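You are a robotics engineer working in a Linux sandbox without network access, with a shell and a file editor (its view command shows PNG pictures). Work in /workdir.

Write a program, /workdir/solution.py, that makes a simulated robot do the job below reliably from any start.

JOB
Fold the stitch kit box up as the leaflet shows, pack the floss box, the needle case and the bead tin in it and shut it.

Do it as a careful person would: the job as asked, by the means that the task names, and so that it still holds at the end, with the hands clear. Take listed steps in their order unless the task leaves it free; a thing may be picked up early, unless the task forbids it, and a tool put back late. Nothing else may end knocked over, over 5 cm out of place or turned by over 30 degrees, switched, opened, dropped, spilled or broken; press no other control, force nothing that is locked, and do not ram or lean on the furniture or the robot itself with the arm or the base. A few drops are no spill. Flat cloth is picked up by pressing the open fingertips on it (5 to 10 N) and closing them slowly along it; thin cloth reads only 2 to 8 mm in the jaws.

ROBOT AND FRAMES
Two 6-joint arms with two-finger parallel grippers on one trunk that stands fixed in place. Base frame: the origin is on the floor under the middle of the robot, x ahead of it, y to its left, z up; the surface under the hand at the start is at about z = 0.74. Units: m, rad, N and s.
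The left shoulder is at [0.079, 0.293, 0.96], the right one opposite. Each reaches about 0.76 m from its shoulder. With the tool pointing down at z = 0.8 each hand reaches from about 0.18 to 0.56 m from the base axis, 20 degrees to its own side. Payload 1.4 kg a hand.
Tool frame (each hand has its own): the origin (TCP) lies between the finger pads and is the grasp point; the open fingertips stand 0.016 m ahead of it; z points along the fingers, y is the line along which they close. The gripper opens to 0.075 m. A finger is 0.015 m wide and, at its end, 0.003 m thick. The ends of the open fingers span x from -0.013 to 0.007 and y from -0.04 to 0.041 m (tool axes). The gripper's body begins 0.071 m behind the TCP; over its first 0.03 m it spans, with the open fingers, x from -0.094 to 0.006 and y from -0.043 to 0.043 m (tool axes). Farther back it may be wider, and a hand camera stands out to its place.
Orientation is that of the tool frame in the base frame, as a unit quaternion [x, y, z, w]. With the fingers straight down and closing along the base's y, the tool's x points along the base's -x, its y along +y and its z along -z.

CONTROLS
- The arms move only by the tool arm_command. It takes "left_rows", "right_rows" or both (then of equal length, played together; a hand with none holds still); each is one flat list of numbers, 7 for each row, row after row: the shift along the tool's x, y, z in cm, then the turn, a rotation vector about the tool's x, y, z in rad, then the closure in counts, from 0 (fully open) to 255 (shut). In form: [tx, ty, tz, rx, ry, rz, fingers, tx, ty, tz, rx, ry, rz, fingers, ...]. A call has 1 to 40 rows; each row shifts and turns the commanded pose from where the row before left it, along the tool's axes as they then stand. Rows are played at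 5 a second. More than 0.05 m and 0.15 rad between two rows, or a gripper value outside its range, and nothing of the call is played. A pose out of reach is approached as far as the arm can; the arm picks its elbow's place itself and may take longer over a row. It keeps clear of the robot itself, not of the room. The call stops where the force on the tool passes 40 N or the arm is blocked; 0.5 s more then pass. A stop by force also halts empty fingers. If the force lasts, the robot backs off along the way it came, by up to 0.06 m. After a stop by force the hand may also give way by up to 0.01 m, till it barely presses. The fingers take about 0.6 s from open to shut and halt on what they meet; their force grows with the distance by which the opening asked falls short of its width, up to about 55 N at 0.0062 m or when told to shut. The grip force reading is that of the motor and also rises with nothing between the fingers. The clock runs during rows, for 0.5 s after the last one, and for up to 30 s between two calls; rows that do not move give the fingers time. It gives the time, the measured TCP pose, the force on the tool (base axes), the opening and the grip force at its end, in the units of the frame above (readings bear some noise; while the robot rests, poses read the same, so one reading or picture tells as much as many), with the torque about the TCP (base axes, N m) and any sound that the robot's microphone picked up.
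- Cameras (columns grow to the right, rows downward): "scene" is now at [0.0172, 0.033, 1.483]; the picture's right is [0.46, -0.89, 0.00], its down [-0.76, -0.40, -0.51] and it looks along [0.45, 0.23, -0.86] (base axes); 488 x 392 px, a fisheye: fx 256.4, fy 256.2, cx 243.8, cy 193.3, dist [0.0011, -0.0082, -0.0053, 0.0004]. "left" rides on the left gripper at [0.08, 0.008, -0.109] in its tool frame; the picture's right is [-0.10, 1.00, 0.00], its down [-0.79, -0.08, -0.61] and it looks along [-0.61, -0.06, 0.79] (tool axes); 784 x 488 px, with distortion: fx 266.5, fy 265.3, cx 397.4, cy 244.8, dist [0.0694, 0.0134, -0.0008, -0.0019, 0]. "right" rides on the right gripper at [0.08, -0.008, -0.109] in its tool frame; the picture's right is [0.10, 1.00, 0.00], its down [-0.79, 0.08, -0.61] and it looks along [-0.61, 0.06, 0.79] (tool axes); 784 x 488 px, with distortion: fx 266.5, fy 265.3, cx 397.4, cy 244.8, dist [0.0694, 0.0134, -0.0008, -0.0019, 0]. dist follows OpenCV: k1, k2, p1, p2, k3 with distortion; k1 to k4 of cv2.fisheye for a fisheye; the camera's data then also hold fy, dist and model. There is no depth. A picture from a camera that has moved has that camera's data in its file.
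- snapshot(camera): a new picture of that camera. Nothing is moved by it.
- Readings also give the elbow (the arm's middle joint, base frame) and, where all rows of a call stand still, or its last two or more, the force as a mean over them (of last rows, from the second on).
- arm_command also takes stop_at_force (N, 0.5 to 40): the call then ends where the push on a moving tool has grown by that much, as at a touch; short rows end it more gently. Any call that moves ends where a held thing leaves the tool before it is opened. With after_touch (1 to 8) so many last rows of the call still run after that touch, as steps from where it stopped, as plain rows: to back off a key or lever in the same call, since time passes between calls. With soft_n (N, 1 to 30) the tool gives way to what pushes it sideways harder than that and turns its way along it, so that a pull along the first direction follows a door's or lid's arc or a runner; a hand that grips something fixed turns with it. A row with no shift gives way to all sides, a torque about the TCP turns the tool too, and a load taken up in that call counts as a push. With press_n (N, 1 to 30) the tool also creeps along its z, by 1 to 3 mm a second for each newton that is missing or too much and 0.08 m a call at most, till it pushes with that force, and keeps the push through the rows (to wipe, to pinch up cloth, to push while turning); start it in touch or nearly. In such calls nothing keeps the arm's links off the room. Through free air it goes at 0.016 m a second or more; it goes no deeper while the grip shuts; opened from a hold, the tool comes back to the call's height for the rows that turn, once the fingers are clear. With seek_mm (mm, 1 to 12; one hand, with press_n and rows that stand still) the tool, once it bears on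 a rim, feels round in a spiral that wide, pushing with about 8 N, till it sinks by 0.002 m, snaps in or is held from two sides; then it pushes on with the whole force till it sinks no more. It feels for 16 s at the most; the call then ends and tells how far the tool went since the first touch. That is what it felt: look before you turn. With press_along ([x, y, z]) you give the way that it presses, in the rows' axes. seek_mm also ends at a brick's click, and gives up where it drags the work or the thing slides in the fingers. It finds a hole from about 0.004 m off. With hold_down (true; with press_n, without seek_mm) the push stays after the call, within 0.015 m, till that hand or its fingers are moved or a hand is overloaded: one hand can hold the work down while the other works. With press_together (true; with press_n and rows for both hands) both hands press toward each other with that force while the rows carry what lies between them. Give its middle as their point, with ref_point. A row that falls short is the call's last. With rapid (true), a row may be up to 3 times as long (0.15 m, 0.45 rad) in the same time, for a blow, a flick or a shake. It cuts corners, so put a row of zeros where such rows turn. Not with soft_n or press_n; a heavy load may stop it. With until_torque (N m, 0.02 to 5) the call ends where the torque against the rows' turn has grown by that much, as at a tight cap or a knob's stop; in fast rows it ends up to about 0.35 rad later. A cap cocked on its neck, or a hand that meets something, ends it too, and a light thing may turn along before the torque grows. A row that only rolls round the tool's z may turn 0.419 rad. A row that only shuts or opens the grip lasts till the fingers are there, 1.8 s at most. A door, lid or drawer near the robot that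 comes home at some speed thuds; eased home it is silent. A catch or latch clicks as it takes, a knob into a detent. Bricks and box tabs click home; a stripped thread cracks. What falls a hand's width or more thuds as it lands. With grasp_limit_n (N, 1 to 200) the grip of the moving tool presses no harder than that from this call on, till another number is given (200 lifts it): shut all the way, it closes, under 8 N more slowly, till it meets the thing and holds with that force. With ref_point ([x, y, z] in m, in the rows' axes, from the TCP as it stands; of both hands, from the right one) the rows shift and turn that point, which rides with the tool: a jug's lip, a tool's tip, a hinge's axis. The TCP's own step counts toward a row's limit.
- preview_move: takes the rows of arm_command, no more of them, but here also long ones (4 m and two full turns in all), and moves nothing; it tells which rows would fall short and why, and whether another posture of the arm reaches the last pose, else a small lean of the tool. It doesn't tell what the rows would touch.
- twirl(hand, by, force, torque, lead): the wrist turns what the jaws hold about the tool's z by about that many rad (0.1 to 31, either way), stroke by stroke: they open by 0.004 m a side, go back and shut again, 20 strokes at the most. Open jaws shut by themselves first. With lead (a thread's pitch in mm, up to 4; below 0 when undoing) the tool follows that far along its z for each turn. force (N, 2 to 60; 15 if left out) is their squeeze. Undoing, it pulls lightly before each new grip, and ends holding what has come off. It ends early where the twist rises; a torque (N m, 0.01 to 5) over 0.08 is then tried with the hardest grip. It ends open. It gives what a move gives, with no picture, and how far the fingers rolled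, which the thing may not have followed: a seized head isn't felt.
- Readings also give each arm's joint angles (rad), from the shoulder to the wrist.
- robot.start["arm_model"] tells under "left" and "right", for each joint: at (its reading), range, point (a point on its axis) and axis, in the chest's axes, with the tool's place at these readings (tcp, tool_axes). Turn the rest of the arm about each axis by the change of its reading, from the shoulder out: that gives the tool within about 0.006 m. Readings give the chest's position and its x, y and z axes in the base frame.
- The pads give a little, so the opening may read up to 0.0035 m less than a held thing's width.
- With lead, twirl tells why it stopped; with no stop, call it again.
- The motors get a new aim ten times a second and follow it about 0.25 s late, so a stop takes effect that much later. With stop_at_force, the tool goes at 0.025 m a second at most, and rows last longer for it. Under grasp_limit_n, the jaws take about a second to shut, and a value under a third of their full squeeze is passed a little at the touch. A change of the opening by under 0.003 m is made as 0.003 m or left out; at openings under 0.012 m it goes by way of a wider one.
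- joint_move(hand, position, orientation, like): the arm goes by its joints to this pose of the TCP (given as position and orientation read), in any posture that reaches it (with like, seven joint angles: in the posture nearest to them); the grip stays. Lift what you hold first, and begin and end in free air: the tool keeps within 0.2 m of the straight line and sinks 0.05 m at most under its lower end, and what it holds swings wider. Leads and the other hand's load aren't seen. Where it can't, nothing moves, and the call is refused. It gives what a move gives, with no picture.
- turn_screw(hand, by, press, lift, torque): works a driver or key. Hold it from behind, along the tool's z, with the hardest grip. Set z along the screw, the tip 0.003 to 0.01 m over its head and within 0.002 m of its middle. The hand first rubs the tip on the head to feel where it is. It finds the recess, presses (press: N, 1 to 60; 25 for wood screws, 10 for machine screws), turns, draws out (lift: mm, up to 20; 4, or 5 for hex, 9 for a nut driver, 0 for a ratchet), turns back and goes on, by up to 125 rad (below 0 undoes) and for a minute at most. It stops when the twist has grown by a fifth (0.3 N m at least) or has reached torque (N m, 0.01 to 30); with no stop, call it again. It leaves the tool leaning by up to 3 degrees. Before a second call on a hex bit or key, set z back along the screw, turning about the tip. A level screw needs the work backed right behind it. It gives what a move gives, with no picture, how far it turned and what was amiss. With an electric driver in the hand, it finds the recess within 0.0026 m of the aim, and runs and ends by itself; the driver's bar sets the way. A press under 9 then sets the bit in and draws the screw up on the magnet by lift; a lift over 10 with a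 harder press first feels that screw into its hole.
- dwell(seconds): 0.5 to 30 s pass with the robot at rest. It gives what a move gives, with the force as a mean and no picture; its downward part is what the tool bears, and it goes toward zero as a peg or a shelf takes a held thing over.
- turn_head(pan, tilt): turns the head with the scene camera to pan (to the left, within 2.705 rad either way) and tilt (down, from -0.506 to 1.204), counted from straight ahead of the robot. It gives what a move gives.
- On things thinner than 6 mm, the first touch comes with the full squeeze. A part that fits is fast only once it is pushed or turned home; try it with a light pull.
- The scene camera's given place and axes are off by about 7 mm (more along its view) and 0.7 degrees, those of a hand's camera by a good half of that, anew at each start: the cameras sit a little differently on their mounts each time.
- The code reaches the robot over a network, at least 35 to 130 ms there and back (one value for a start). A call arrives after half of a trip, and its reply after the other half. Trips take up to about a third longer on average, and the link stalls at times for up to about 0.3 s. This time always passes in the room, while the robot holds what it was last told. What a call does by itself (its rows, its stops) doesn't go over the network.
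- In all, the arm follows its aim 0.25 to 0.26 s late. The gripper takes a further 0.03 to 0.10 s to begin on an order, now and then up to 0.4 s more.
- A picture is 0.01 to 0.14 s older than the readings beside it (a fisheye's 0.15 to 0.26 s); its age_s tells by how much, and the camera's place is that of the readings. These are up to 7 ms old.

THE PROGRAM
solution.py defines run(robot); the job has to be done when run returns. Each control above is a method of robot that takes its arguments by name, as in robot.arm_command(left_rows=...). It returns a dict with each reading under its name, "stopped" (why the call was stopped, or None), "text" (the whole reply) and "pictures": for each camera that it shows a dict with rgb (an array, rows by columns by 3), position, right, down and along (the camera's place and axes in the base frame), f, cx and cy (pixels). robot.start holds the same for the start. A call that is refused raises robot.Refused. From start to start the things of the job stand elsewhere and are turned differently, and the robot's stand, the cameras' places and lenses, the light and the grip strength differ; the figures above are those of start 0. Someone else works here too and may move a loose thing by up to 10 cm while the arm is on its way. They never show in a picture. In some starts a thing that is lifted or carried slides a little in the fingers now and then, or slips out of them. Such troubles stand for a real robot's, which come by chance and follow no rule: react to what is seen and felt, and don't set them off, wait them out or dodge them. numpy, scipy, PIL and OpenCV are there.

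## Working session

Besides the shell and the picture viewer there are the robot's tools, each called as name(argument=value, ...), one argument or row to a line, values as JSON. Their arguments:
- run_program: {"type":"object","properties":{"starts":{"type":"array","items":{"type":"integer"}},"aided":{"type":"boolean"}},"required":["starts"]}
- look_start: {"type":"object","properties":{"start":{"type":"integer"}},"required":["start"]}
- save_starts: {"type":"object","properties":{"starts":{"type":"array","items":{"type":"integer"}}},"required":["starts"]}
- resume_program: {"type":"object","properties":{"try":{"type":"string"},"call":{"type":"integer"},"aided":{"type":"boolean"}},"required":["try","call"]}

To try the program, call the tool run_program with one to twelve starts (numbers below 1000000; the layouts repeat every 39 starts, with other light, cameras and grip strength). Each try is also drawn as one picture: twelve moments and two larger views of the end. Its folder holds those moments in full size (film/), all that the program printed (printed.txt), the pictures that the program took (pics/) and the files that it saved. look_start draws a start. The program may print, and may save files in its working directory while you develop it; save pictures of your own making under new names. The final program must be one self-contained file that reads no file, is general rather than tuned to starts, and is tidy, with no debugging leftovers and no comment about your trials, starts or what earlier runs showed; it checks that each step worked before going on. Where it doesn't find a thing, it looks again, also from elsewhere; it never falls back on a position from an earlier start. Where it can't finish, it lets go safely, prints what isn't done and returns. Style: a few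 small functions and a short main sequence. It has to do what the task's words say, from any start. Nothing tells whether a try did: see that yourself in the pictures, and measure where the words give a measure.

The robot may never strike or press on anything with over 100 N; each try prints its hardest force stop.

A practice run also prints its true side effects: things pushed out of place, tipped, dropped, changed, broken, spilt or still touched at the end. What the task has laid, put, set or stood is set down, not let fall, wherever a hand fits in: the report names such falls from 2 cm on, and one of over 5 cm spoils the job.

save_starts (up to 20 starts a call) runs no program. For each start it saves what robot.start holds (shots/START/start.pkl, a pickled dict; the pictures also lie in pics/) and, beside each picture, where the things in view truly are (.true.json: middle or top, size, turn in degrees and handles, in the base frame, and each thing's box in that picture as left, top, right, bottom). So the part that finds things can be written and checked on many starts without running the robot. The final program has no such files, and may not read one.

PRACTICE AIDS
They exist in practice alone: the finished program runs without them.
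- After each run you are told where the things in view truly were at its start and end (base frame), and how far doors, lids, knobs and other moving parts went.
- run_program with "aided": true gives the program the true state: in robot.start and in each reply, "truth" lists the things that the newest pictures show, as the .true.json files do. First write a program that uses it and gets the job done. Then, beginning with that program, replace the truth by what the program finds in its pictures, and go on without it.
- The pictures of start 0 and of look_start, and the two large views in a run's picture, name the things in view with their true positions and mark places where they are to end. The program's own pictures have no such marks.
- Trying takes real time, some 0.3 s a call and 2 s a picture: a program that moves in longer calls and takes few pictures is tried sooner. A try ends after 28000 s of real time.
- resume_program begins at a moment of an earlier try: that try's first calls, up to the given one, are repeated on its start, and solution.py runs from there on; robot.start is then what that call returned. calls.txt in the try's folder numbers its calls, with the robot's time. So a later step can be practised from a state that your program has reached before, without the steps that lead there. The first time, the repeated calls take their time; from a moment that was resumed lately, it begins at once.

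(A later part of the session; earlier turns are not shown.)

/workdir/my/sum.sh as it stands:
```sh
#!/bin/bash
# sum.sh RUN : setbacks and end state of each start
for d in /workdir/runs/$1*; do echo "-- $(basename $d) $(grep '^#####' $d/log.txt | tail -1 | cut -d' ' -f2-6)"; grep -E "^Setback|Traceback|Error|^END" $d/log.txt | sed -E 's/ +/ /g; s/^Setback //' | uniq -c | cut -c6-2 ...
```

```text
truly, at the end (base frame, m): stitch kit box middle [0.398, -0.011, 0.741], turned 9.0 degrees; stitch kit box inside top [0.397, -0.009, 0.743], turned 9.0 degrees; stitch kit box wall top middle [0.409, -0.078, 0.79], turned to 84.2 degrees (shut 90.0, open 0.0); stitch kit box front wall middle [0.409, -0.082, 0.766], turned to 89.4 degrees (shut 90.0, open 0.0); stitch kit box inner wall middle [0.408, -0.075, 0.767], turned to 94.9 degrees (shut 90.0, open 0.0); stitch kit box lid flap middle [0.407, -0.07, 0.771], turned to 87.3 degrees (shut 90.0, open 0.0); stitch kit box back wall middle [0.386, 0.061, 0.766], turned to 87.4 degrees (shut 90.0, open 0.0); stitch kit box left back ear middle [0.328, 0.047, 0.766], turned to 90.0 degrees (shut 90.0, open 0.0); stitch kit box right back ear middle [0.445, 0.066, 0.765], turned to 89.6 degrees (shut 90.0, open 0.0); stitch kit box left side middle [0.312, -0.025, 0.766], turned to 89.7 degrees (shut 90.0, open 0.0); stitch kit box left lid wing middle [0.316, -0.02, 0.772], turned to 90.6 degrees (shut 90.0, open 0.0); stitch kit box lid middle [0.397, -0.004, 0.79], turned to 92.3 degrees (shut 90.0, open 0.0); stitch kit box right lid wing middle [0.477, 0.006, 0.772], turned to 94.2 degrees (shut 90.0, open 0.0); stitch kit box right side middle [0.483, 0.003, 0.766], turned to 90.3 degrees (shut 90.0, open 0.0);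 leaflet middle [0.733, 0.308, 0.873], turned -109.0 degrees
truly, parts that move: stitch kit box left side turns from 90 (shut) to 0 (open) degrees: 0 at the start, 0 to 158.9 on the way, 89.7 at the end; stitch kit box left back ear turns from 90 (shut) to 0 (open) degrees: 0 at the start, -72.3 to 172 on the way, 90 at the end; stitch kit box back wall turns from 90 (shut) to 0 (open) degrees: -0 at the start, -1.1 to 90.8 on the way, 87.4 at the end; stitch kit box left front ear turns from 90 (shut) to 0 (open) degrees: -0 at the start, -72.3 to 156.9 on the way, 89.6 at the end; stitch kit box front wall turns from 90 (shut) to 0 (open) degrees: -0 at the start, -0 to 90.5 on the way, 89.4 at the end; stitch kit box wall top turns from 90 (shut) to 0 (open) degrees: -0 at the start, -0.2 to 98.1 on the way, 84.2 at the end; stitch kit box inner wall turns from 90 (shut) to 0 (open) degrees: 0 at the start, -1.4 to 109.3 on the way, 94.9 at the end; stitch kit box right side turns from 90 (shut) to 0 (open) degrees: 0 at the start, 0 to 158.7 on the way, 90.3 at the end

start 153: the program ran to its end; ended at 798 s after 368 calls; force stops 0; side effects: none; picture: runs/073_start153/film.png
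truly, at the start (base frame, m): stitch kit box middle [0.515, 0.222, 0.741], turned -10.0 degrees; floss box middle [0.47, -0.132, 0.75], turned 14.0 degrees; stitch kit box inside top [0.515, 0.223, 0.743], turned -10.0 degrees; needle case middle [0.436, -0.021, 0.748], turned 35.0 degrees; bead tin middle [0.32, -0.03, 0.749], turned -20.0 degrees; stitch kit box left front ear middle [0.389, 0.144, 0.741], turned to -0.0 degrees (shut 90.0, open 0.0); stitch kit box left side middle [0.406, 0.24, 0.741], turned to 0.0 degrees (shut 90.0, open 0.0); stitch kit box front wall middle [0.499, 0.127, 0.741], turned to -0.0 degrees (shut 90.0, open 0.0); stitch kit box left back ear middle [0.422, 0.334, 0.741], turned to 0.0 degrees (shut 90.0, open 0.0); stitch kit box wall top middle [0.494, 0.1, 0.741], turned to -0.0 degrees (shut 90.0, open 0.0); stitch kit box inner wall middle [0.49, 0.074, 0.741], turned to 0.0 degrees (shut 90.0, open 0.0); stitch kit box back wall middle [0.531, 0.316, 0.741], turned to -0.0 degrees (shut 90.0, open 0.0); stitch kit box left lid wing middle [0.448, 0.425, 0.741], turned to 0.0 degrees (shut 90.0, open 0.0); stitch kit box right front ear middle [0.607, 0.107, 0.741], turned to -0.0 degrees (shut 90.0, open 0.0); stitch kit box right side middle [0.624, 0.203, 0.741], turned to 0.0 degrees (shut 90.0, open 0.0); stitch kit box lid middle [0.546, 0.405, 0.741], turned to 0.0 degrees (shut 90.0, open 0.0)
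truly, at the end (base frame, m): stitch kit box middle [0.399, -0.013, 0.741], turned 8.0 degrees; stitch kit box inside top [0.399, -0.011, 0.743], turned 8.0 degrees; stitch kit box wall top middle [0.409, -0.081, 0.79], turned to 84.9 degrees (shut 90.0, open 0.0); stitch kit box front wall middle [0.409, -0.084, 0.766], turned to 89.4 degrees (shut 90.0, open 0.0); stitch kit box inner wall middle [0.408, -0.077, 0.766], turned to 94.2 degrees (shut 90.0, open 0.0); stitch kit box lid flap middle [0.408, -0.072, 0.77], turned to 87.4 degrees (shut 90.0, open 0.0); stitch kit box back wall middle [0.39, 0.059, 0.766], turned to 87.7 degrees (shut 90.0, open 0.0); stitch kit box left back ear middle [0.331, 0.046, 0.766], turned to 92.3 degrees (shut 90.0, open 0.0); stitch kit box right back ear middle [0.449, 0.062, 0.766], turned to 92.4 degrees (shut 90.0, open 0.0); stitch kit box left side middle [0.314, -0.024, 0.766], turned to 89.8 degrees (shut 90.0, open 0.0); stitch kit box left lid wing middle [0.318, -0.02, 0.771], turned to 91.4 degrees (shut 90.0, open 0.0); stitch kit box lid middle [0.398, -0.006, 0.789], turned to 92.3 degrees (shut 90.0, open 0.0); stitch kit box right lid wing middle [0.479, 0.002, 0.771], turned to 93.7 degrees (shut 90.0, open 0.0); stitch kit box right side middle [0.485, -0.001, 0.766], turned to 89.8 degrees (shut 90.0, open 0.0)
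truly, parts that move: stitch kit box left front ear turns from 90 (shut) to 0 (open) degrees: -0 at the start, -72.7 to 155.4 on the way, 89.6 at the end; stitch kit box left side turns from 90 (shut) to 0 (open) degrees: 0 at the start, 0 to 159 on the way, 89.8 at the end; stitch kit box front wall turns from 90 (shut) to 0 (open) degrees: -0 at the start, -0 to 90.5 on the way, 89.4 at the end; stitch kit box left back ear turns from 90 (shut) to 0 (open) degrees: 0 at the start, -72.6 to 172 on the way, 92.3 at the end; stitch kit box wall top turns from 90 (shut) to 0 (open) degrees: -0 at the start, -0 to 97.6 on the way, 84.9 at the end; stitch kit box inner wall turns from 90 (shut) to 0 (open) degrees: 0 at the start, 0 to 109.4 on the way, 94.2 at the end; stitch kit box back wall turns from 90 (shut) to 0 (open) degrees: -0 at the start, -1.4 to 90.7 on the way, 87.7 at the end; stitch kit box left lid wing turns from 90 (shut) to 0 (open) degrees: 0 at the start, -1.5 to 154.2 on the way, 91.4 at the end

start 154: the program ran to its end; ended at 762 s after 355 calls; force stops 0; side effects: none; picture: runs/073_start154/film.png
truly, at the start (base frame, m): stitch kit box middle [0.498, 0.076, 0.741], turned 15.0 degrees; floss box middle [0.533, -0.292, 0.75], turned 137.0 degrees; stitch kit box inside top [0.498, 0.078, 0.743], turned 15.0 degrees; needle case middle [0.345, -0.235, 0.748], turned 118.0 degrees; bead tin middle [0.377, -0.118, 0.749], turned 108.0 degrees; stitch kit box left back ear middle [0.367, 0.14, 0.741], turned to 0.0 degrees (shut 90.0, open 0.0); stitch kit box left side middle [0.391, 0.048, 0.741], turned to 0.0 degrees (shut 90.0, open 0.0); stitch kit box left lid wing middle [0.354, 0.234, 0.741],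 turned to 0.0 degrees (shut 90.0, open 0.0); stitch kit box left front ear middle [0.416, -0.046, 0.741], turned to -0.0 degrees (shut 90.0, open 0.0); stitch kit box back wall middle [0.474, 0.169, 0.741], turned to -0.0 degrees (shut 90.0, open 0.0); stitch kit box lid middle [0.451, 0.256, 0.741], turned to -0.0 degrees (shut 90.0, open 0.0); stitch kit box front wall middle [0.522, -0.017, 0.741], turned to -0.0 degrees (shut 90.0, open 0.0); stitch kit box wall top middle [0.529, -0.043, 0.741], turned to -0.0 degrees (shut 90.0, open 0.0); stitch kit box inner wall middle [0.536, -0.069, 0.741], turned to 0.0 degrees (shut 90.0, open 0.0); stitch kit box lid flap middle [0.43, 0.339, 0.741], turned to 0.0 degrees (shut 90.0, open 0.0); stitch kit box right back ear middle [0.581, 0.196, 0.741], turned to 0.0 degrees (shut 90.0, open 0.0)
truly, at the end (base frame, m): stitch kit box middle [0.401, -0.022, 0.741], turned 8.0 degrees; stitch kit box inside top [0.401, -0.02, 0.743], turned 8.0 degrees; stitch kit box wall top middle [0.41, -0.09, 0.79], turned to 83.2 degrees (shut 90.0, open 0.0); stitch kit box front wall middle [0.411, -0.093, 0.766], turned to 89.4 degrees (shut 90.0, open 0.0); stitch kit box inner wall middle [0.41, -0.086, 0.767], turned to 95.9 degrees (shut 90.0, open 0.0); stitch kit box lid flap middle [0.409, -0.082, 0.769], turned to 87.4 degrees (shut 90.0, open 0.0); stitch kit box back wall middle [0.391, 0.05, 0.766], turned to 88.1 degrees (shut 90.0, open 0.0); stitch kit box left back ear middle [0.332, 0.035, 0.766], turned to 95.5 degrees (shut 90.0, open 0.0); stitch kit box left side middle [0.315, -0.034, 0.766], turned to 89.8 degrees (shut 90.0, open 0.0); stitch kit box left lid wing middle [0.319, -0.03, 0.771], turned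 to 90.9 degrees (shut 90.0, open 0.0); stitch kit box right back ear middle [0.451, 0.052, 0.766], turned to 95.4 degrees (shut 90.0, open 0.0); stitch kit box lid middle [0.4, -0.015, 0.789], turned to 92.4 degrees (shut 90.0, open 0.0); stitch kit box right lid wing middle [0.48, -0.007, 0.771], turned to 93.1 degrees (shut 90.0, open 0.0); stitch kit box right side middle [0.486, -0.01, 0.766], turned to 89.9 degrees (shut 90.0, open 0.0); leaflet middle [0.752, 0.123, 0.873], turned -91.0 degrees
truly, parts that move: stitch kit box left back ear turns from 90 (shut) to 0 (open) degrees: 0 at the start, -70.4 to 172 on the way, 95.5 at the end; stitch kit box left side turns from 90 (shut) to 0 (open) degrees: 0 at the start, 0 to 158.4 on the way, 89.8 at the end; stitch kit box left lid wing turns from 90 (shut) to 0 (open) degrees: 0 at the start, -1.3 to 152.9 on the way, 90.9 at the end; stitch kit box left front ear turns from 90 (shut) to 0 (open) degrees: -0 at the start, -70.4 to 149.1 on the way, 89.6 at the end; stitch kit box back wall turns from 90 (shut) to 0 (open) degrees: -0 at the start, -1 to 90.8 on the way, 88.1 at the end; stitch kit box lid turns from 90 (shut) to 0 (open) degrees: -0 at the start, -0.6 to 93 on the way, 92.4 at the end; stitch kit box front wall turns from 90 (shut) to 0 (open) degrees: -0 at the start, -0 to 90.5 on the way, 89.4 at the end; stitch kit box wall top turns from 90 (shut) to 0 (open) degrees: -0 at the start, -0 to 97.3 on the way, 83.2 at the end

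start 155: the program ran to its end; ended at 788 s after 367 calls; force stops 0; side effects: none; picture: runs/073_start155/film.png
truly, at the start (base frame, m): stitch kit box middle [0.498, 0.037, 0.741], turned 7.0 degrees; floss box middle [0.507, -0.214, 0.75], turned -26.0 degrees; stitch kit box inside top [0.497, 0.039, 0.743], turned 7.0 degrees; needle case middle [0.295, -0.19, 0.748], turned -166.0 degrees; bead tin middle [0.403, -0.211, 0.749], turned -12.0 degrees; stitch kit box left side middle [0.388, 0.024, 0.741], turned to 0.0 degrees (shut 90.0, open 0.0); stitch kit box left back ear middle [0.377, 0.119, 0.741], turned to 0.0 degrees (shut 90.0, open 0.0); stitch kit box left front ear middle [0.399, -0.073, 0.741], turned to -0.0 degrees (shut 90.0, open 0.0); stitch kit box left lid wing middle [0.376, 0.213, 0.741], turned to 0.0 degrees (shut 90.0, open 0.0); stitch kit box back wall middle [0.487, 0.132, 0.741], turned to -0.0 degrees (shut 90.0, open 0.0); stitch kit box inner wall middle [0.515, -0.112, 0.741], turned to 0.0 degrees (shut 90.0, open 0.0); stitch kit box wall top middle [0.512, -0.085, 0.741], turned to -0.0 degrees (shut 90.0, open 0.0); stitch kit box front wall middle [0.509, -0.058, 0.741], turned to -0.0 degrees (shut 90.0, open 0.0); stitch kit box lid middle [0.476, 0.222, 0.741], turned to -0.0 degrees (shut 90.0, open 0.0); stitch kit box lid flap middle [0.466, 0.307, 0.741], turned to 0.0 degrees (shut 90.0, open 0.0); stitch kit box right side middle [0.608, 0.05, 0.741], turned to 0.0 degrees (shut 90.0, open 0.0)
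truly, at the end (base frame, m): stitch kit box middle [0.404, -0.021, 0.741], turned 5.0 degrees; stitch kit box inside top [0.403, -0.019, 0.743], turned 5.0 degrees; stitch kit box wall top middle [0.409, -0.089, 0.79], turned to 84.5 degrees (shut 90.0, open 0.0); stitch kit box front wall middle [0.41, -0.092, 0.766], turned to 89.4 degrees (shut 90.0, open 0.0); stitch kit box inner wall middle [0.409, -0.085, 0.767], turned to 94.6 degrees (shut 90.0, open 0.0); stitch kit box lid flap middle [0.409, -0.081, 0.769], turned to 86.8 degrees (shut 90.0, open 0.0); stitch kit box left back ear middle [0.339, 0.042, 0.765], turned to 90.0 degrees (shut 90.0, open 0.0); stitch kit box back wall middle [0.397, 0.052, 0.766], turned to 87.4 degrees (shut 90.0, open 0.0); stitch kit box left side middle [0.318, -0.028, 0.766], turned to 90.8 degrees (shut 90.0, open 0.0); stitch kit box left lid wing middle [0.322, -0.023, 0.771], turned to 90.7 degrees (shut 90.0, open 0.0); stitch kit box lid middle [0.403, -0.014, 0.789], turned to 92.9 degrees (shut 90.0, open 0.0); stitch kit box right back ear middle [0.457, 0.053, 0.766], turned to 89.6 degrees (shut 90.0, open 0.0); stitch kit box right lid wing middle [0.484, -0.009, 0.771], turned to 93.3 degrees (shut 90.0, open 0.0); stitch kit box right side middle [0.49, -0.013, 0.766], turned to 89.7 degrees (shut 90.0, open 0.0); leaflet middle [0.75, 0.154, 0.873], turned -93.0 degrees
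truly, parts that move: stitch kit box left side turns from 90 (shut) to 0 (open) degrees: 0 at the start, 0 to 145.3 on the way, 90.8 at the end; stitch kit box left back ear turns from 90 (shut) to 0 (open) degrees: 0 at the start, -25.4 to 168.4 on the way, 90 at the end; stitch kit box left front ear turns from 90 (shut) to 0 (open) degrees: -0 at the start, -25.5 to 161.5 on the way, 89.6 at the end; stitch kit box left lid wing turns from 90 (shut) to 0 (open) degrees: 0 at the start, -1.7 to 153.8 on the way, 90.7 at the end; stitch kit box back wall turns from 90 (shut) to 0 (open) degrees: -0 at the start, -1 to 90.8 on the way, 87.4 at the end; stitch kit box inner wall turns from 90 (shut) to 0 (open) degrees: 0 at the start, -0.6 to 109.7 on the way, 94.6 at the end; stitch kit box wall top turns from 90 (shut) to 0 (open) degrees: -0 at the start, -0 to 97.8 on the way, 84.5 at the end; stitch kit box front wall turns from 90 (shut) to 0 (open) degrees: -0 at the start, -0 to 90.5 on the way, 89.4 at the end

start 141: the program ran to its end; ended at 766 s after 358 calls; force stops 0; side effects: none; picture: runs/073_start141/film.png
truly, at the start (base frame, m): stitch kit box middle [0.443, 0.183, 0.741], turned 43.0 degrees; floss box middle [0.625, -0.12, 0.75], turned -82.0 degrees; stitch kit box inside top [0.442, 0.184, 0.743], turned 43.0 degrees; needle case middle [0.496, -0.091, 0.748], turned -136.0 degrees; bead tin middle [0.435, -0.249, 0.749], turned 125.0 degrees; stitch kit box left back ear middle [0.298, 0.178, 0.741], turned to 0.0 degrees (shut 90.0, open 0.0); stitch kit box left side middle [0.362, 0.108, 0.741], turned to 0.0 degrees (shut 90.0, open 0.0); stitch kit box back wall middle [0.378, 0.253, 0.741],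 turned to -0.0 degrees (shut 90.0, open 0.0); stitch kit box left lid wing middle [0.241, 0.254, 0.741], turned to 0.0 degrees (shut 90.0, open 0.0); stitch kit box lid middle [0.317, 0.319, 0.741], turned to -0.0 degrees (shut 90.0, open 0.0); stitch kit box left front ear middle [0.429, 0.036, 0.741], turned to -0.0 degrees (shut 90.0, open 0.0); stitch kit box front wall middle [0.509, 0.113, 0.741], turned to -0.0 degrees (shut 90.0, open 0.0); stitch kit box right back ear middle [0.46, 0.328, 0.741], turned to 0.0 degrees (shut 90.0, open 0.0); stitch kit box right side middle [0.525, 0.258, 0.741], turned to -0.0 degrees (shut 90.0, open 0.0); stitch kit box wall top middle [0.527, 0.093, 0.741], turned to -0.0 degrees (shut 90.0, open 0.0); stitch kit box right lid wing middle [0.388, 0.39, 0.741], turned to 0.0 degrees (shut 90.0, open 0.0)
truly, at the end (base frame, m): stitch kit box middle [0.397, -0.014, 0.741], turned 11.0 degrees; stitch kit box inside top [0.396, -0.013, 0.743], turned 11.0 degrees; stitch kit box wall top middle [0.409, -0.082, 0.79], turned to 85.1 degrees (shut 90.0, open 0.0); stitch kit box front wall middle [0.41, -0.085, 0.766], turned to 89.4 degrees (shut 90.0, open 0.0); stitch kit box inner wall middle [0.409, -0.078, 0.766], turned to 94.0 degrees (shut 90.0, open 0.0); stitch kit box lid flap middle [0.408, -0.074, 0.77], turned to 87.1 degrees (shut 90.0, open 0.0); stitch kit box back wall middle [0.383, 0.057, 0.766], turned to 87.4 degrees (shut 90.0, open 0.0); stitch kit box left back ear middle [0.325, 0.041, 0.766], turned to 90.0 degrees (shut 90.0, open 0.0); stitch kit box left side middle [0.312, -0.031, 0.766], turned to 89.8 degrees (shut 90.0, open 0.0); stitch kit box left lid wing middle [0.316, -0.026,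 0.771], turned to 91.3 degrees (shut 90.0, open 0.0); stitch kit box right back ear middle [0.442, 0.064, 0.766], turned to 90.4 degrees (shut 90.0, open 0.0); stitch kit box lid middle [0.395, -0.007, 0.79], turned to 92.5 degrees (shut 90.0, open 0.0); stitch kit box right lid wing middle [0.475, 0.005, 0.771], turned to 92.5 degrees (shut 90.0, open 0.0); stitch kit box right side middle [0.482, 0.002, 0.766], turned to 89.7 degrees (shut 90.0, open 0.0)
truly, parts that move: stitch kit box left back ear turns from 90 (shut) to 0 (open) degrees: 0 at the start, -73 to 172 on the way, 90 at the end; stitch kit box left side turns from 90 (shut) to 0 (open) degrees: 0 at the start, 0 to 159.1 on the way, 89.8 at the end; stitch kit box back wall turns from 90 (shut) to 0 (open) degrees: -0 at the start, -1 to 90.8 on the way, 87.4 at the end; stitch kit box left lid wing turns from 90 (shut) to 0 (open) degrees: 0 at the start, -1.3 to 154 on the way, 91.3 at the end; stitch kit box lid turns from 90 (shut) to 0 (open) degrees: -0 at the start, -0.8 to 92.5 on the way, 92.5 at the end; stitch kit box left front ear turns from 90 (shut) to 0 (open) degrees: -0 at the start, -73 to 153.4 on the way, 89.6 at the end; stitch kit box front wall turns from 90 (shut) to 0 (open) degrees: -0 at the start, -0 to 90.5 on the way, 89.4 at the end; stitch kit box right back ear turns from 90 (shut) to 0 (open) degrees: 0 at the start, -34.6 to 162.5 on the way, 90.4 at the end

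start 127: the program ran to its end; ended at 815 s after 383 calls; force stops 0; side effects: none; picture: runs/073_start127/film.png
truly, at the start (base frame, m): stitch kit box middle [0.488, 0.161, 0.741], turned 20.0 degrees; floss box middle [0.42, -0.067, 0.75], turned -179.0 degrees; stitch kit box inside top [0.487, 0.162, 0.743], turned 20.0 degrees; needle case middle [0.658, 0.004, 0.748], turned 132.0 degrees; bead tin middle [0.672, -0.085, 0.749], turned -88.0 degrees; stitch kit box left back ear middle [0.351, 0.213, 0.741], turned to 0.0 degrees (shut 90.0, open 0.0); stitch kit box left side middle [0.383, 0.123, 0.741], turned to 0.0 degrees (shut 90.0, open 0.0); stitch kit box left lid wing middle [0.329, 0.305, 0.741], turned to 0.0 degrees (shut 90.0, open 0.0); stitch kit box back wall middle [0.455, 0.251, 0.741], turned to -0.0 degrees (shut 90.0, open 0.0); stitch kit box lid middle [0.425, 0.336, 0.741], turned to -0.0 degrees (shut 90.0, open 0.0); stitch kit box left front ear middle [0.416, 0.032, 0.741], turned to -0.0 degrees (shut 90.0, open 0.0); stitch kit box lid flap middle [0.396, 0.417, 0.741], turned to 0.0 degrees (shut 90.0, open 0.0); stitch kit box front wall middle [0.52, 0.07, 0.741], turned to -0.0 degrees (shut 90.0, open 0.0); stitch kit box right back ear middle [0.559, 0.288, 0.741], turned to 0.0 degrees (shut 90.0, open 0.0); stitch kit box wall top middle [0.529, 0.045, 0.741], turned to -0.0 degrees (shut 90.0, open 0.0); stitch kit box right lid wing middle [0.518, 0.373, 0.741], turned to 0.0 degrees (shut 90.0, open 0.0)
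truly, at the end (base frame, m): stitch kit box middle [0.403, -0.005, 0.741], turned 8.0 degrees; stitch kit box inside top [0.403, -0.003, 0.743], turned 8.0 degrees; stitch kit box wall top middle [0.413, -0.073, 0.79], turned to 84.0 degrees (shut 90.0, open 0.0); stitch kit box front wall middle [0.414, -0.076, 0.766], turned to 89.4 degrees (shut 90.0, open 0.0); stitch kit box inner wall middle [0.413, -0.069, 0.767], turned to 95.1 degrees (shut 90.0, open 0.0); stitch kit box lid flap middle [0.412, -0.064, 0.764], turned to 84.7 degrees (shut 90.0, open 0.0); stitch kit box back wall middle [0.393, 0.067, 0.766], turned to 87.5 degrees (shut 90.0, open 0.0); stitch kit box left back ear middle [0.334, 0.054, 0.766], turned to 89.5 degrees (shut 90.0, open 0.0); stitch kit box right back ear middle [0.452, 0.072, 0.766], turned to 89.4 degrees (shut 90.0, open 0.0); stitch kit box left side middle [0.318, -0.017, 0.766], turned to 89.9 degrees (shut 90.0, open 0.0); stitch kit box left lid wing middle [0.322, -0.012, 0.768], turned to 92.0 degrees (shut 90.0, open 0.0); stitch kit box lid middle [0.402, 0.002, 0.787], turned to 95.0 degrees (shut 90.0, open 0.0); stitch kit box right lid wing middle [0.483, 0.012, 0.768], turned to 93.0 degrees (shut 90.0, open 0.0); stitch kit box right side middle [0.489, 0.008, 0.766], turned to 89.8 degrees (shut 90.0, open 0.0)
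truly, parts that move: stitch kit box left back ear turns from 90 (shut) to 0 (open) degrees: 0 at the start, -75.4 to 172 on the way, 89.5 at the end; stitch kit box left side turns from 90 (shut) to 0 (open) degrees: 0 at the start, 0 to 159.9 on the way, 89.9 at the end; stitch kit box left lid wing turns from 90 (shut) to 0 (open) degrees: 0 at the start, 0 to 155.3 on the way, 92 at the end; stitch kit box back wall turns from 90 (shut) to 0 (open) degrees: -0 at the start, -1 to 90.7 on the way, 87.5 at the end; stitch kit box lid turns from 90 (shut) to 0 (open) degrees: -0 at the start, -1.4 to 95.1 on the way, 95 at the end; stitch kit box left front ear turns from 90 (shut) to 0 (open) degrees: -0 at the start, -75.5 to 148.9 on the way, 89.6 at the end; stitch kit box lid flap turns from 90 (shut) to 0 (open) degrees: 0 at the start, -16.4 to 125.8 on the way, 84.7 at the end; stitch kit box front wall turns from 90 (shut) to 0 (open) degrees: -0 at the start, -0 to 90.5 on the way, 89.4 at the end

start 143: the program ran to its end; ended at 802 s after 360 calls; force stops 0; side effects: none; picture: runs/073_start143/film.png
truly, at the start (base frame, m): stitch kit box middle [0.39, 0.034, 0.741], turned -1.0 degrees; floss box middle [0.516, -0.209, 0.75], turned 16.0 degrees; stitch kit box inside top [0.39, 0.035, 0.743], turned -1.0 degrees; needle case middle [0.39, -0.197, 0.748], turned -151.0 degrees; bead tin middle [0.41, -0.298, 0.749], turned -162.0 degrees; stitch kit box left side middle [0.28, 0.036, 0.741], turned to 0.0 degrees (shut 90.0, open 0.0); stitch kit box inner wall middle [0.388, -0.117, 0.741], turned to 0.0 degrees (shut 90.0, open 0.0); stitch kit box left back ear middle [0.282, 0.131, 0.741], turned to 0.0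 degrees (shut 90.0, open 0.0); stitch kit box wall top middle [0.388, -0.09, 0.741], turned to -0.0 degrees (shut 90.0, open 0.0); stitch kit box left front ear middle [0.278, -0.062, 0.741], turned to -0.0 degrees (shut 90.0, open 0.0); stitch kit box front wall middle [0.389, -0.062, 0.741], turned to -0.0 degrees (shut 90.0, open 0.0); stitch kit box back wall middle [0.392, 0.129, 0.741], turned to -0.0 degrees (shut 90.0, open 0.0); stitch kit box left lid wing middle [0.294, 0.225, 0.741], turned to 0.0 degrees (shut 90.0, open 0.0); stitch kit box right front ear middle [0.499, -0.066, 0.741], turned to -0.0 degrees (shut 90.0, open 0.0); stitch kit box lid middle [0.394, 0.22, 0.741], turned to -0.0 degrees (shut 90.0, open 0.0); stitch kit box right side middle [0.501, 0.031, 0.741], turned to 0.0 degrees (shut 90.0, open 0.0)
truly, at the end (base frame, m): stitch kit box middle [0.401, -0.019, 0.741], turned 7.0 degrees; stitch kit box inside top [0.401, -0.017, 0.743], turned 7.0 degrees; stitch kit box wall top middle [0.41, -0.087, 0.79], turned to 83.5 degrees (shut 90.0, open 0.0); stitch kit box front wall middle [0.411, -0.09, 0.766], turned to 89.4 degrees (shut 90.0, open 0.0); stitch kit box inner wall middle [0.41, -0.083, 0.767], turned to 95.5 degrees (shut 90.0, open 0.0); stitch kit box lid flap middle [0.409, -0.079, 0.77], turned to 87.7 degrees (shut 90.0, open 0.0); stitch kit box back wall middle [0.392, 0.053, 0.766], turned to 87.9 degrees (shut 90.0, open 0.0); stitch kit box left back ear middle [0.334, 0.039, 0.766], turned to 93.9 degrees (shut 90.0, open 0.0); stitch kit box left side middle [0.316, -0.03, 0.766], turned to 89.8 degrees (shut 90.0, open 0.0); stitch kit box left lid wing middle [0.32, -0.026, 0.771], turned to 91.5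 degrees (shut 90.0, open 0.0); stitch kit box right back ear middle [0.452, 0.056, 0.766], turned to 91.4 degrees (shut 90.0, open 0.0); stitch kit box lid middle [0.401, -0.012, 0.79], turned to 92.0 degrees (shut 90.0, open 0.0); stitch kit box right lid wing middle [0.481, -0.005, 0.771], turned to 93.7 degrees (shut 90.0, open 0.0); stitch kit box right side middle [0.487, -0.008, 0.766], turned to 89.8 degrees (shut 90.0, open 0.0)
truly, parts that move: stitch kit box left side turns from 90 (shut) to 0 (open) degrees: 0 at the start, 0 to 151.6 on the way, 89.8 at the end; stitch kit box inner wall turns from 90 (shut) to 0 (open) degrees: 0 at the start, 0 to 109.7 on the way, 95.5 at the end; stitch kit box left back ear turns from 90 (shut) to 0 (open) degrees: 0 at the start, -47.1 to 172 on the way, 93.9 at the end; stitch kit box wall top turns from 90 (shut) to 0 (open) degrees: -0 at the start, -0 to 97.5 on the way, 83.5 at the end; stitch kit box left front ear turns from 90 (shut) to 0 (open) degrees: -0 at the start, -47.1 to 150.9 on the way, 89.6 at the end; stitch kit box front wall turns from 90 (shut) to 0 (open) degrees: -0 at the start, -0 to 90.5 on the way, 89.4 at the end; stitch kit box back wall turns from 90 (shut) to 0 (open) degrees: -0 at the start, -1 to 90.8 on the way, 87.9 at the end; stitch kit box left lid wing turns from 90 (shut) to 0 (open) degrees: 0 at the start, -0.5 to 153.8 on the way, 91.5 at the end
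```

```bash
cd /workdir; my/sum.sh 073
```

```text
-- 073_start127 16 call 379 t807 True
 1 END box[403. -5. 1.] 8 t0 WT84.0 IW95.1 BW88 LID95 FL85 LLW92 RLW93 fuv[30 25 13]0? nuv[ 21 -26 11]0? buv[-44 -7 12]72?
-- 073_start139 16 call 369 t784 True
 1 END box[393. -16. 1.] 10 t0 WT84.3 BW87 LID92 FL87 LLW91 RLW94 fuv[26 22 13]0? nuv[ 19 -28 11]1? buv[-47 -8 12]-15?
-- 073_start141 16 call 354 t758 True
 1 END box[397. -14. 1.] 11 t0 BW87 LID92 FL87 LLW91 RLW92 fuv[27 23 13]0? nuv[ 15 -27 11]1? buv[-48 -7 12]-63?
-- 073_start143 16 call 356 t794 True
 1 (make room): the needle case is not in the fingers
 1 END box[401. -19. 1.] 7 t0 WT83.5 IW95.5 BW88 LID92 FL88 LLW92 RLW94 fuv[30 23 13]-2? nuv[ 22 -27 11]-1? buv[-44 -9 12]20?
-- 073_start147 16 call 361 t776 True
 1 END box[407. -17. 1.] 8 t0 WT83.5 IW95.6 BW88 LID92 FL88 LLW91 RLW93 fuv[30 22 13]-3? nuv[ 21 -28 11]0? buv[-43 -5 12]72?
-- 073_start148 16 call 361 t780 True
 1 END box[404. -24. 1.] 9 t0 WT83.6 IW95.5 BW88 LID92 FL87 LLW92 RLW93 fuv[30 22 13]-4? nuv[ 23 -26 11]0? buv[-44 -5 12]27?
-- 073_start149 16 call 366 t781 True
 1 END box[409. -19. 1.] 9 t0 BW88 LID93 FL87 LLW91 RLW94 fuv[28 22 13]0? nuv[ 21 -29 11]0? buv[-47 -7 12]20?
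-- 073_start150 16 call 373 t787 True
 1 (make room): the needle case is not where it was
 1 END box[402. -18. 1.] 9 t0 WT84.8 BW88 LID95 FL84 LLW91 RLW93 fuv[28 22 13]-2? nuv[ 19 -26 11]-1? buv[-48 -8 12]35?
-- 073_start151 16 call 382 t844 True
 1 (make room): the needle case is not in the fingers
 1 END box[398. -11. 1.] 9 t0 WT84.2 BW87 LID92 FL87 LLW91 RLW94 fuv[24 24 13]1? nuv[ 20 -25 11]0? buv[-47 -8 12]18?
-- 073_start153 16 call 364 t789 True
 1 END box[399. -13. 1.] 8 t0 WT84.9 BW88 LID92 FL87 LLW91 RLW94 fuv[33 24 13]-1? nuv[ 24 -27 11]-1? buv[-43 -5 12]-65?
-- 073_start154 16 call 351 t754 True
 1 END box[401. -22. 1.] 8 t0 WT83.2 IW95.9 BW88 LID92 FL87 LBE96 LLW91 RBE95 RLW93 fuv[27 24 13]0? nuv[ 19 -27 11]0? buv[-47 -8 12]78?
-- 073_start155 16 call 363 t780 True
 1 END box[404. -21. 1.] 5 t0 WT84.5 BW87 LID93 FL87 LLW91 RLW93 fuv[24 22 13]-2? nuv[ 18 -27 11]-2? buv[-50 -7 12]-27?
```

```bash
cd /workdir; ls; ls my src; cat my/final.py; wc -l src/*.py
```

```text
my
old
pics
runs
shots
solution.py
src
start0
my:
_st.py
a.png
b.png
cam.py
e1.py
e2.py
ed.py
final.py
fit.py
fits.py
fl.sh
fs.py
geo.py
herr.pkl
herr.py
herr2.py
kin.py
lay.py
lg.sh
lib0.py
lib1.py
load.py
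mk.sh
pics.py
plan.py
plan2.py
r.sh
rect.npy
sc.py
scan1.py
scan2.py
scan3.py
scan4.py
scan5.py
scan6.py
scan7.py
scenes.png
sheet.py
sol_058.py
src_060
src_066
src_072
sum.sh
t1.py
t10.py
t11.py
t12.py
t13.py
t14.py
t2.py
t3.py
t4.py
t5.py
t6.py
t7.py
t8.py
t9.py
tab.py
te.py
ti.py
xa.py

src:
a_geom.py
b_vis.py
c_arm.py
d_job.py
dbg.py
e_items.py
f_fold.py
g_main.py
harness.py
import glob,re,ast,subprocess,sys
src=''.join(open(f).read() for f in sorted(glob.glob('/workdir/src/[a-g]_*.py')))
out=[l.replace('support = ','') for l in src.split('\n') if not re.match(r'\s*(show|seen|note|show_items)\(',l)]
text='\n'.join(out); ast.parse(text)
open('/workdir/solution.py','w').write(text)
print(len(out),'lines; longest',max(map(len,out)))
print(subprocess.run([sys.executable,'-m','pyflakes','/workdir/solution.py'],capture_output=True,text=True))
  134 src/a_geom.py
  291 src/b_vis.py
  250 src/c_arm.py
  223 src/d_job.py
   89 src/dbg.py
  173 src/e_items.py
  330 src/f_fold.py
   45 src/g_main.py
   41 src/harness.py
 1576 total
```

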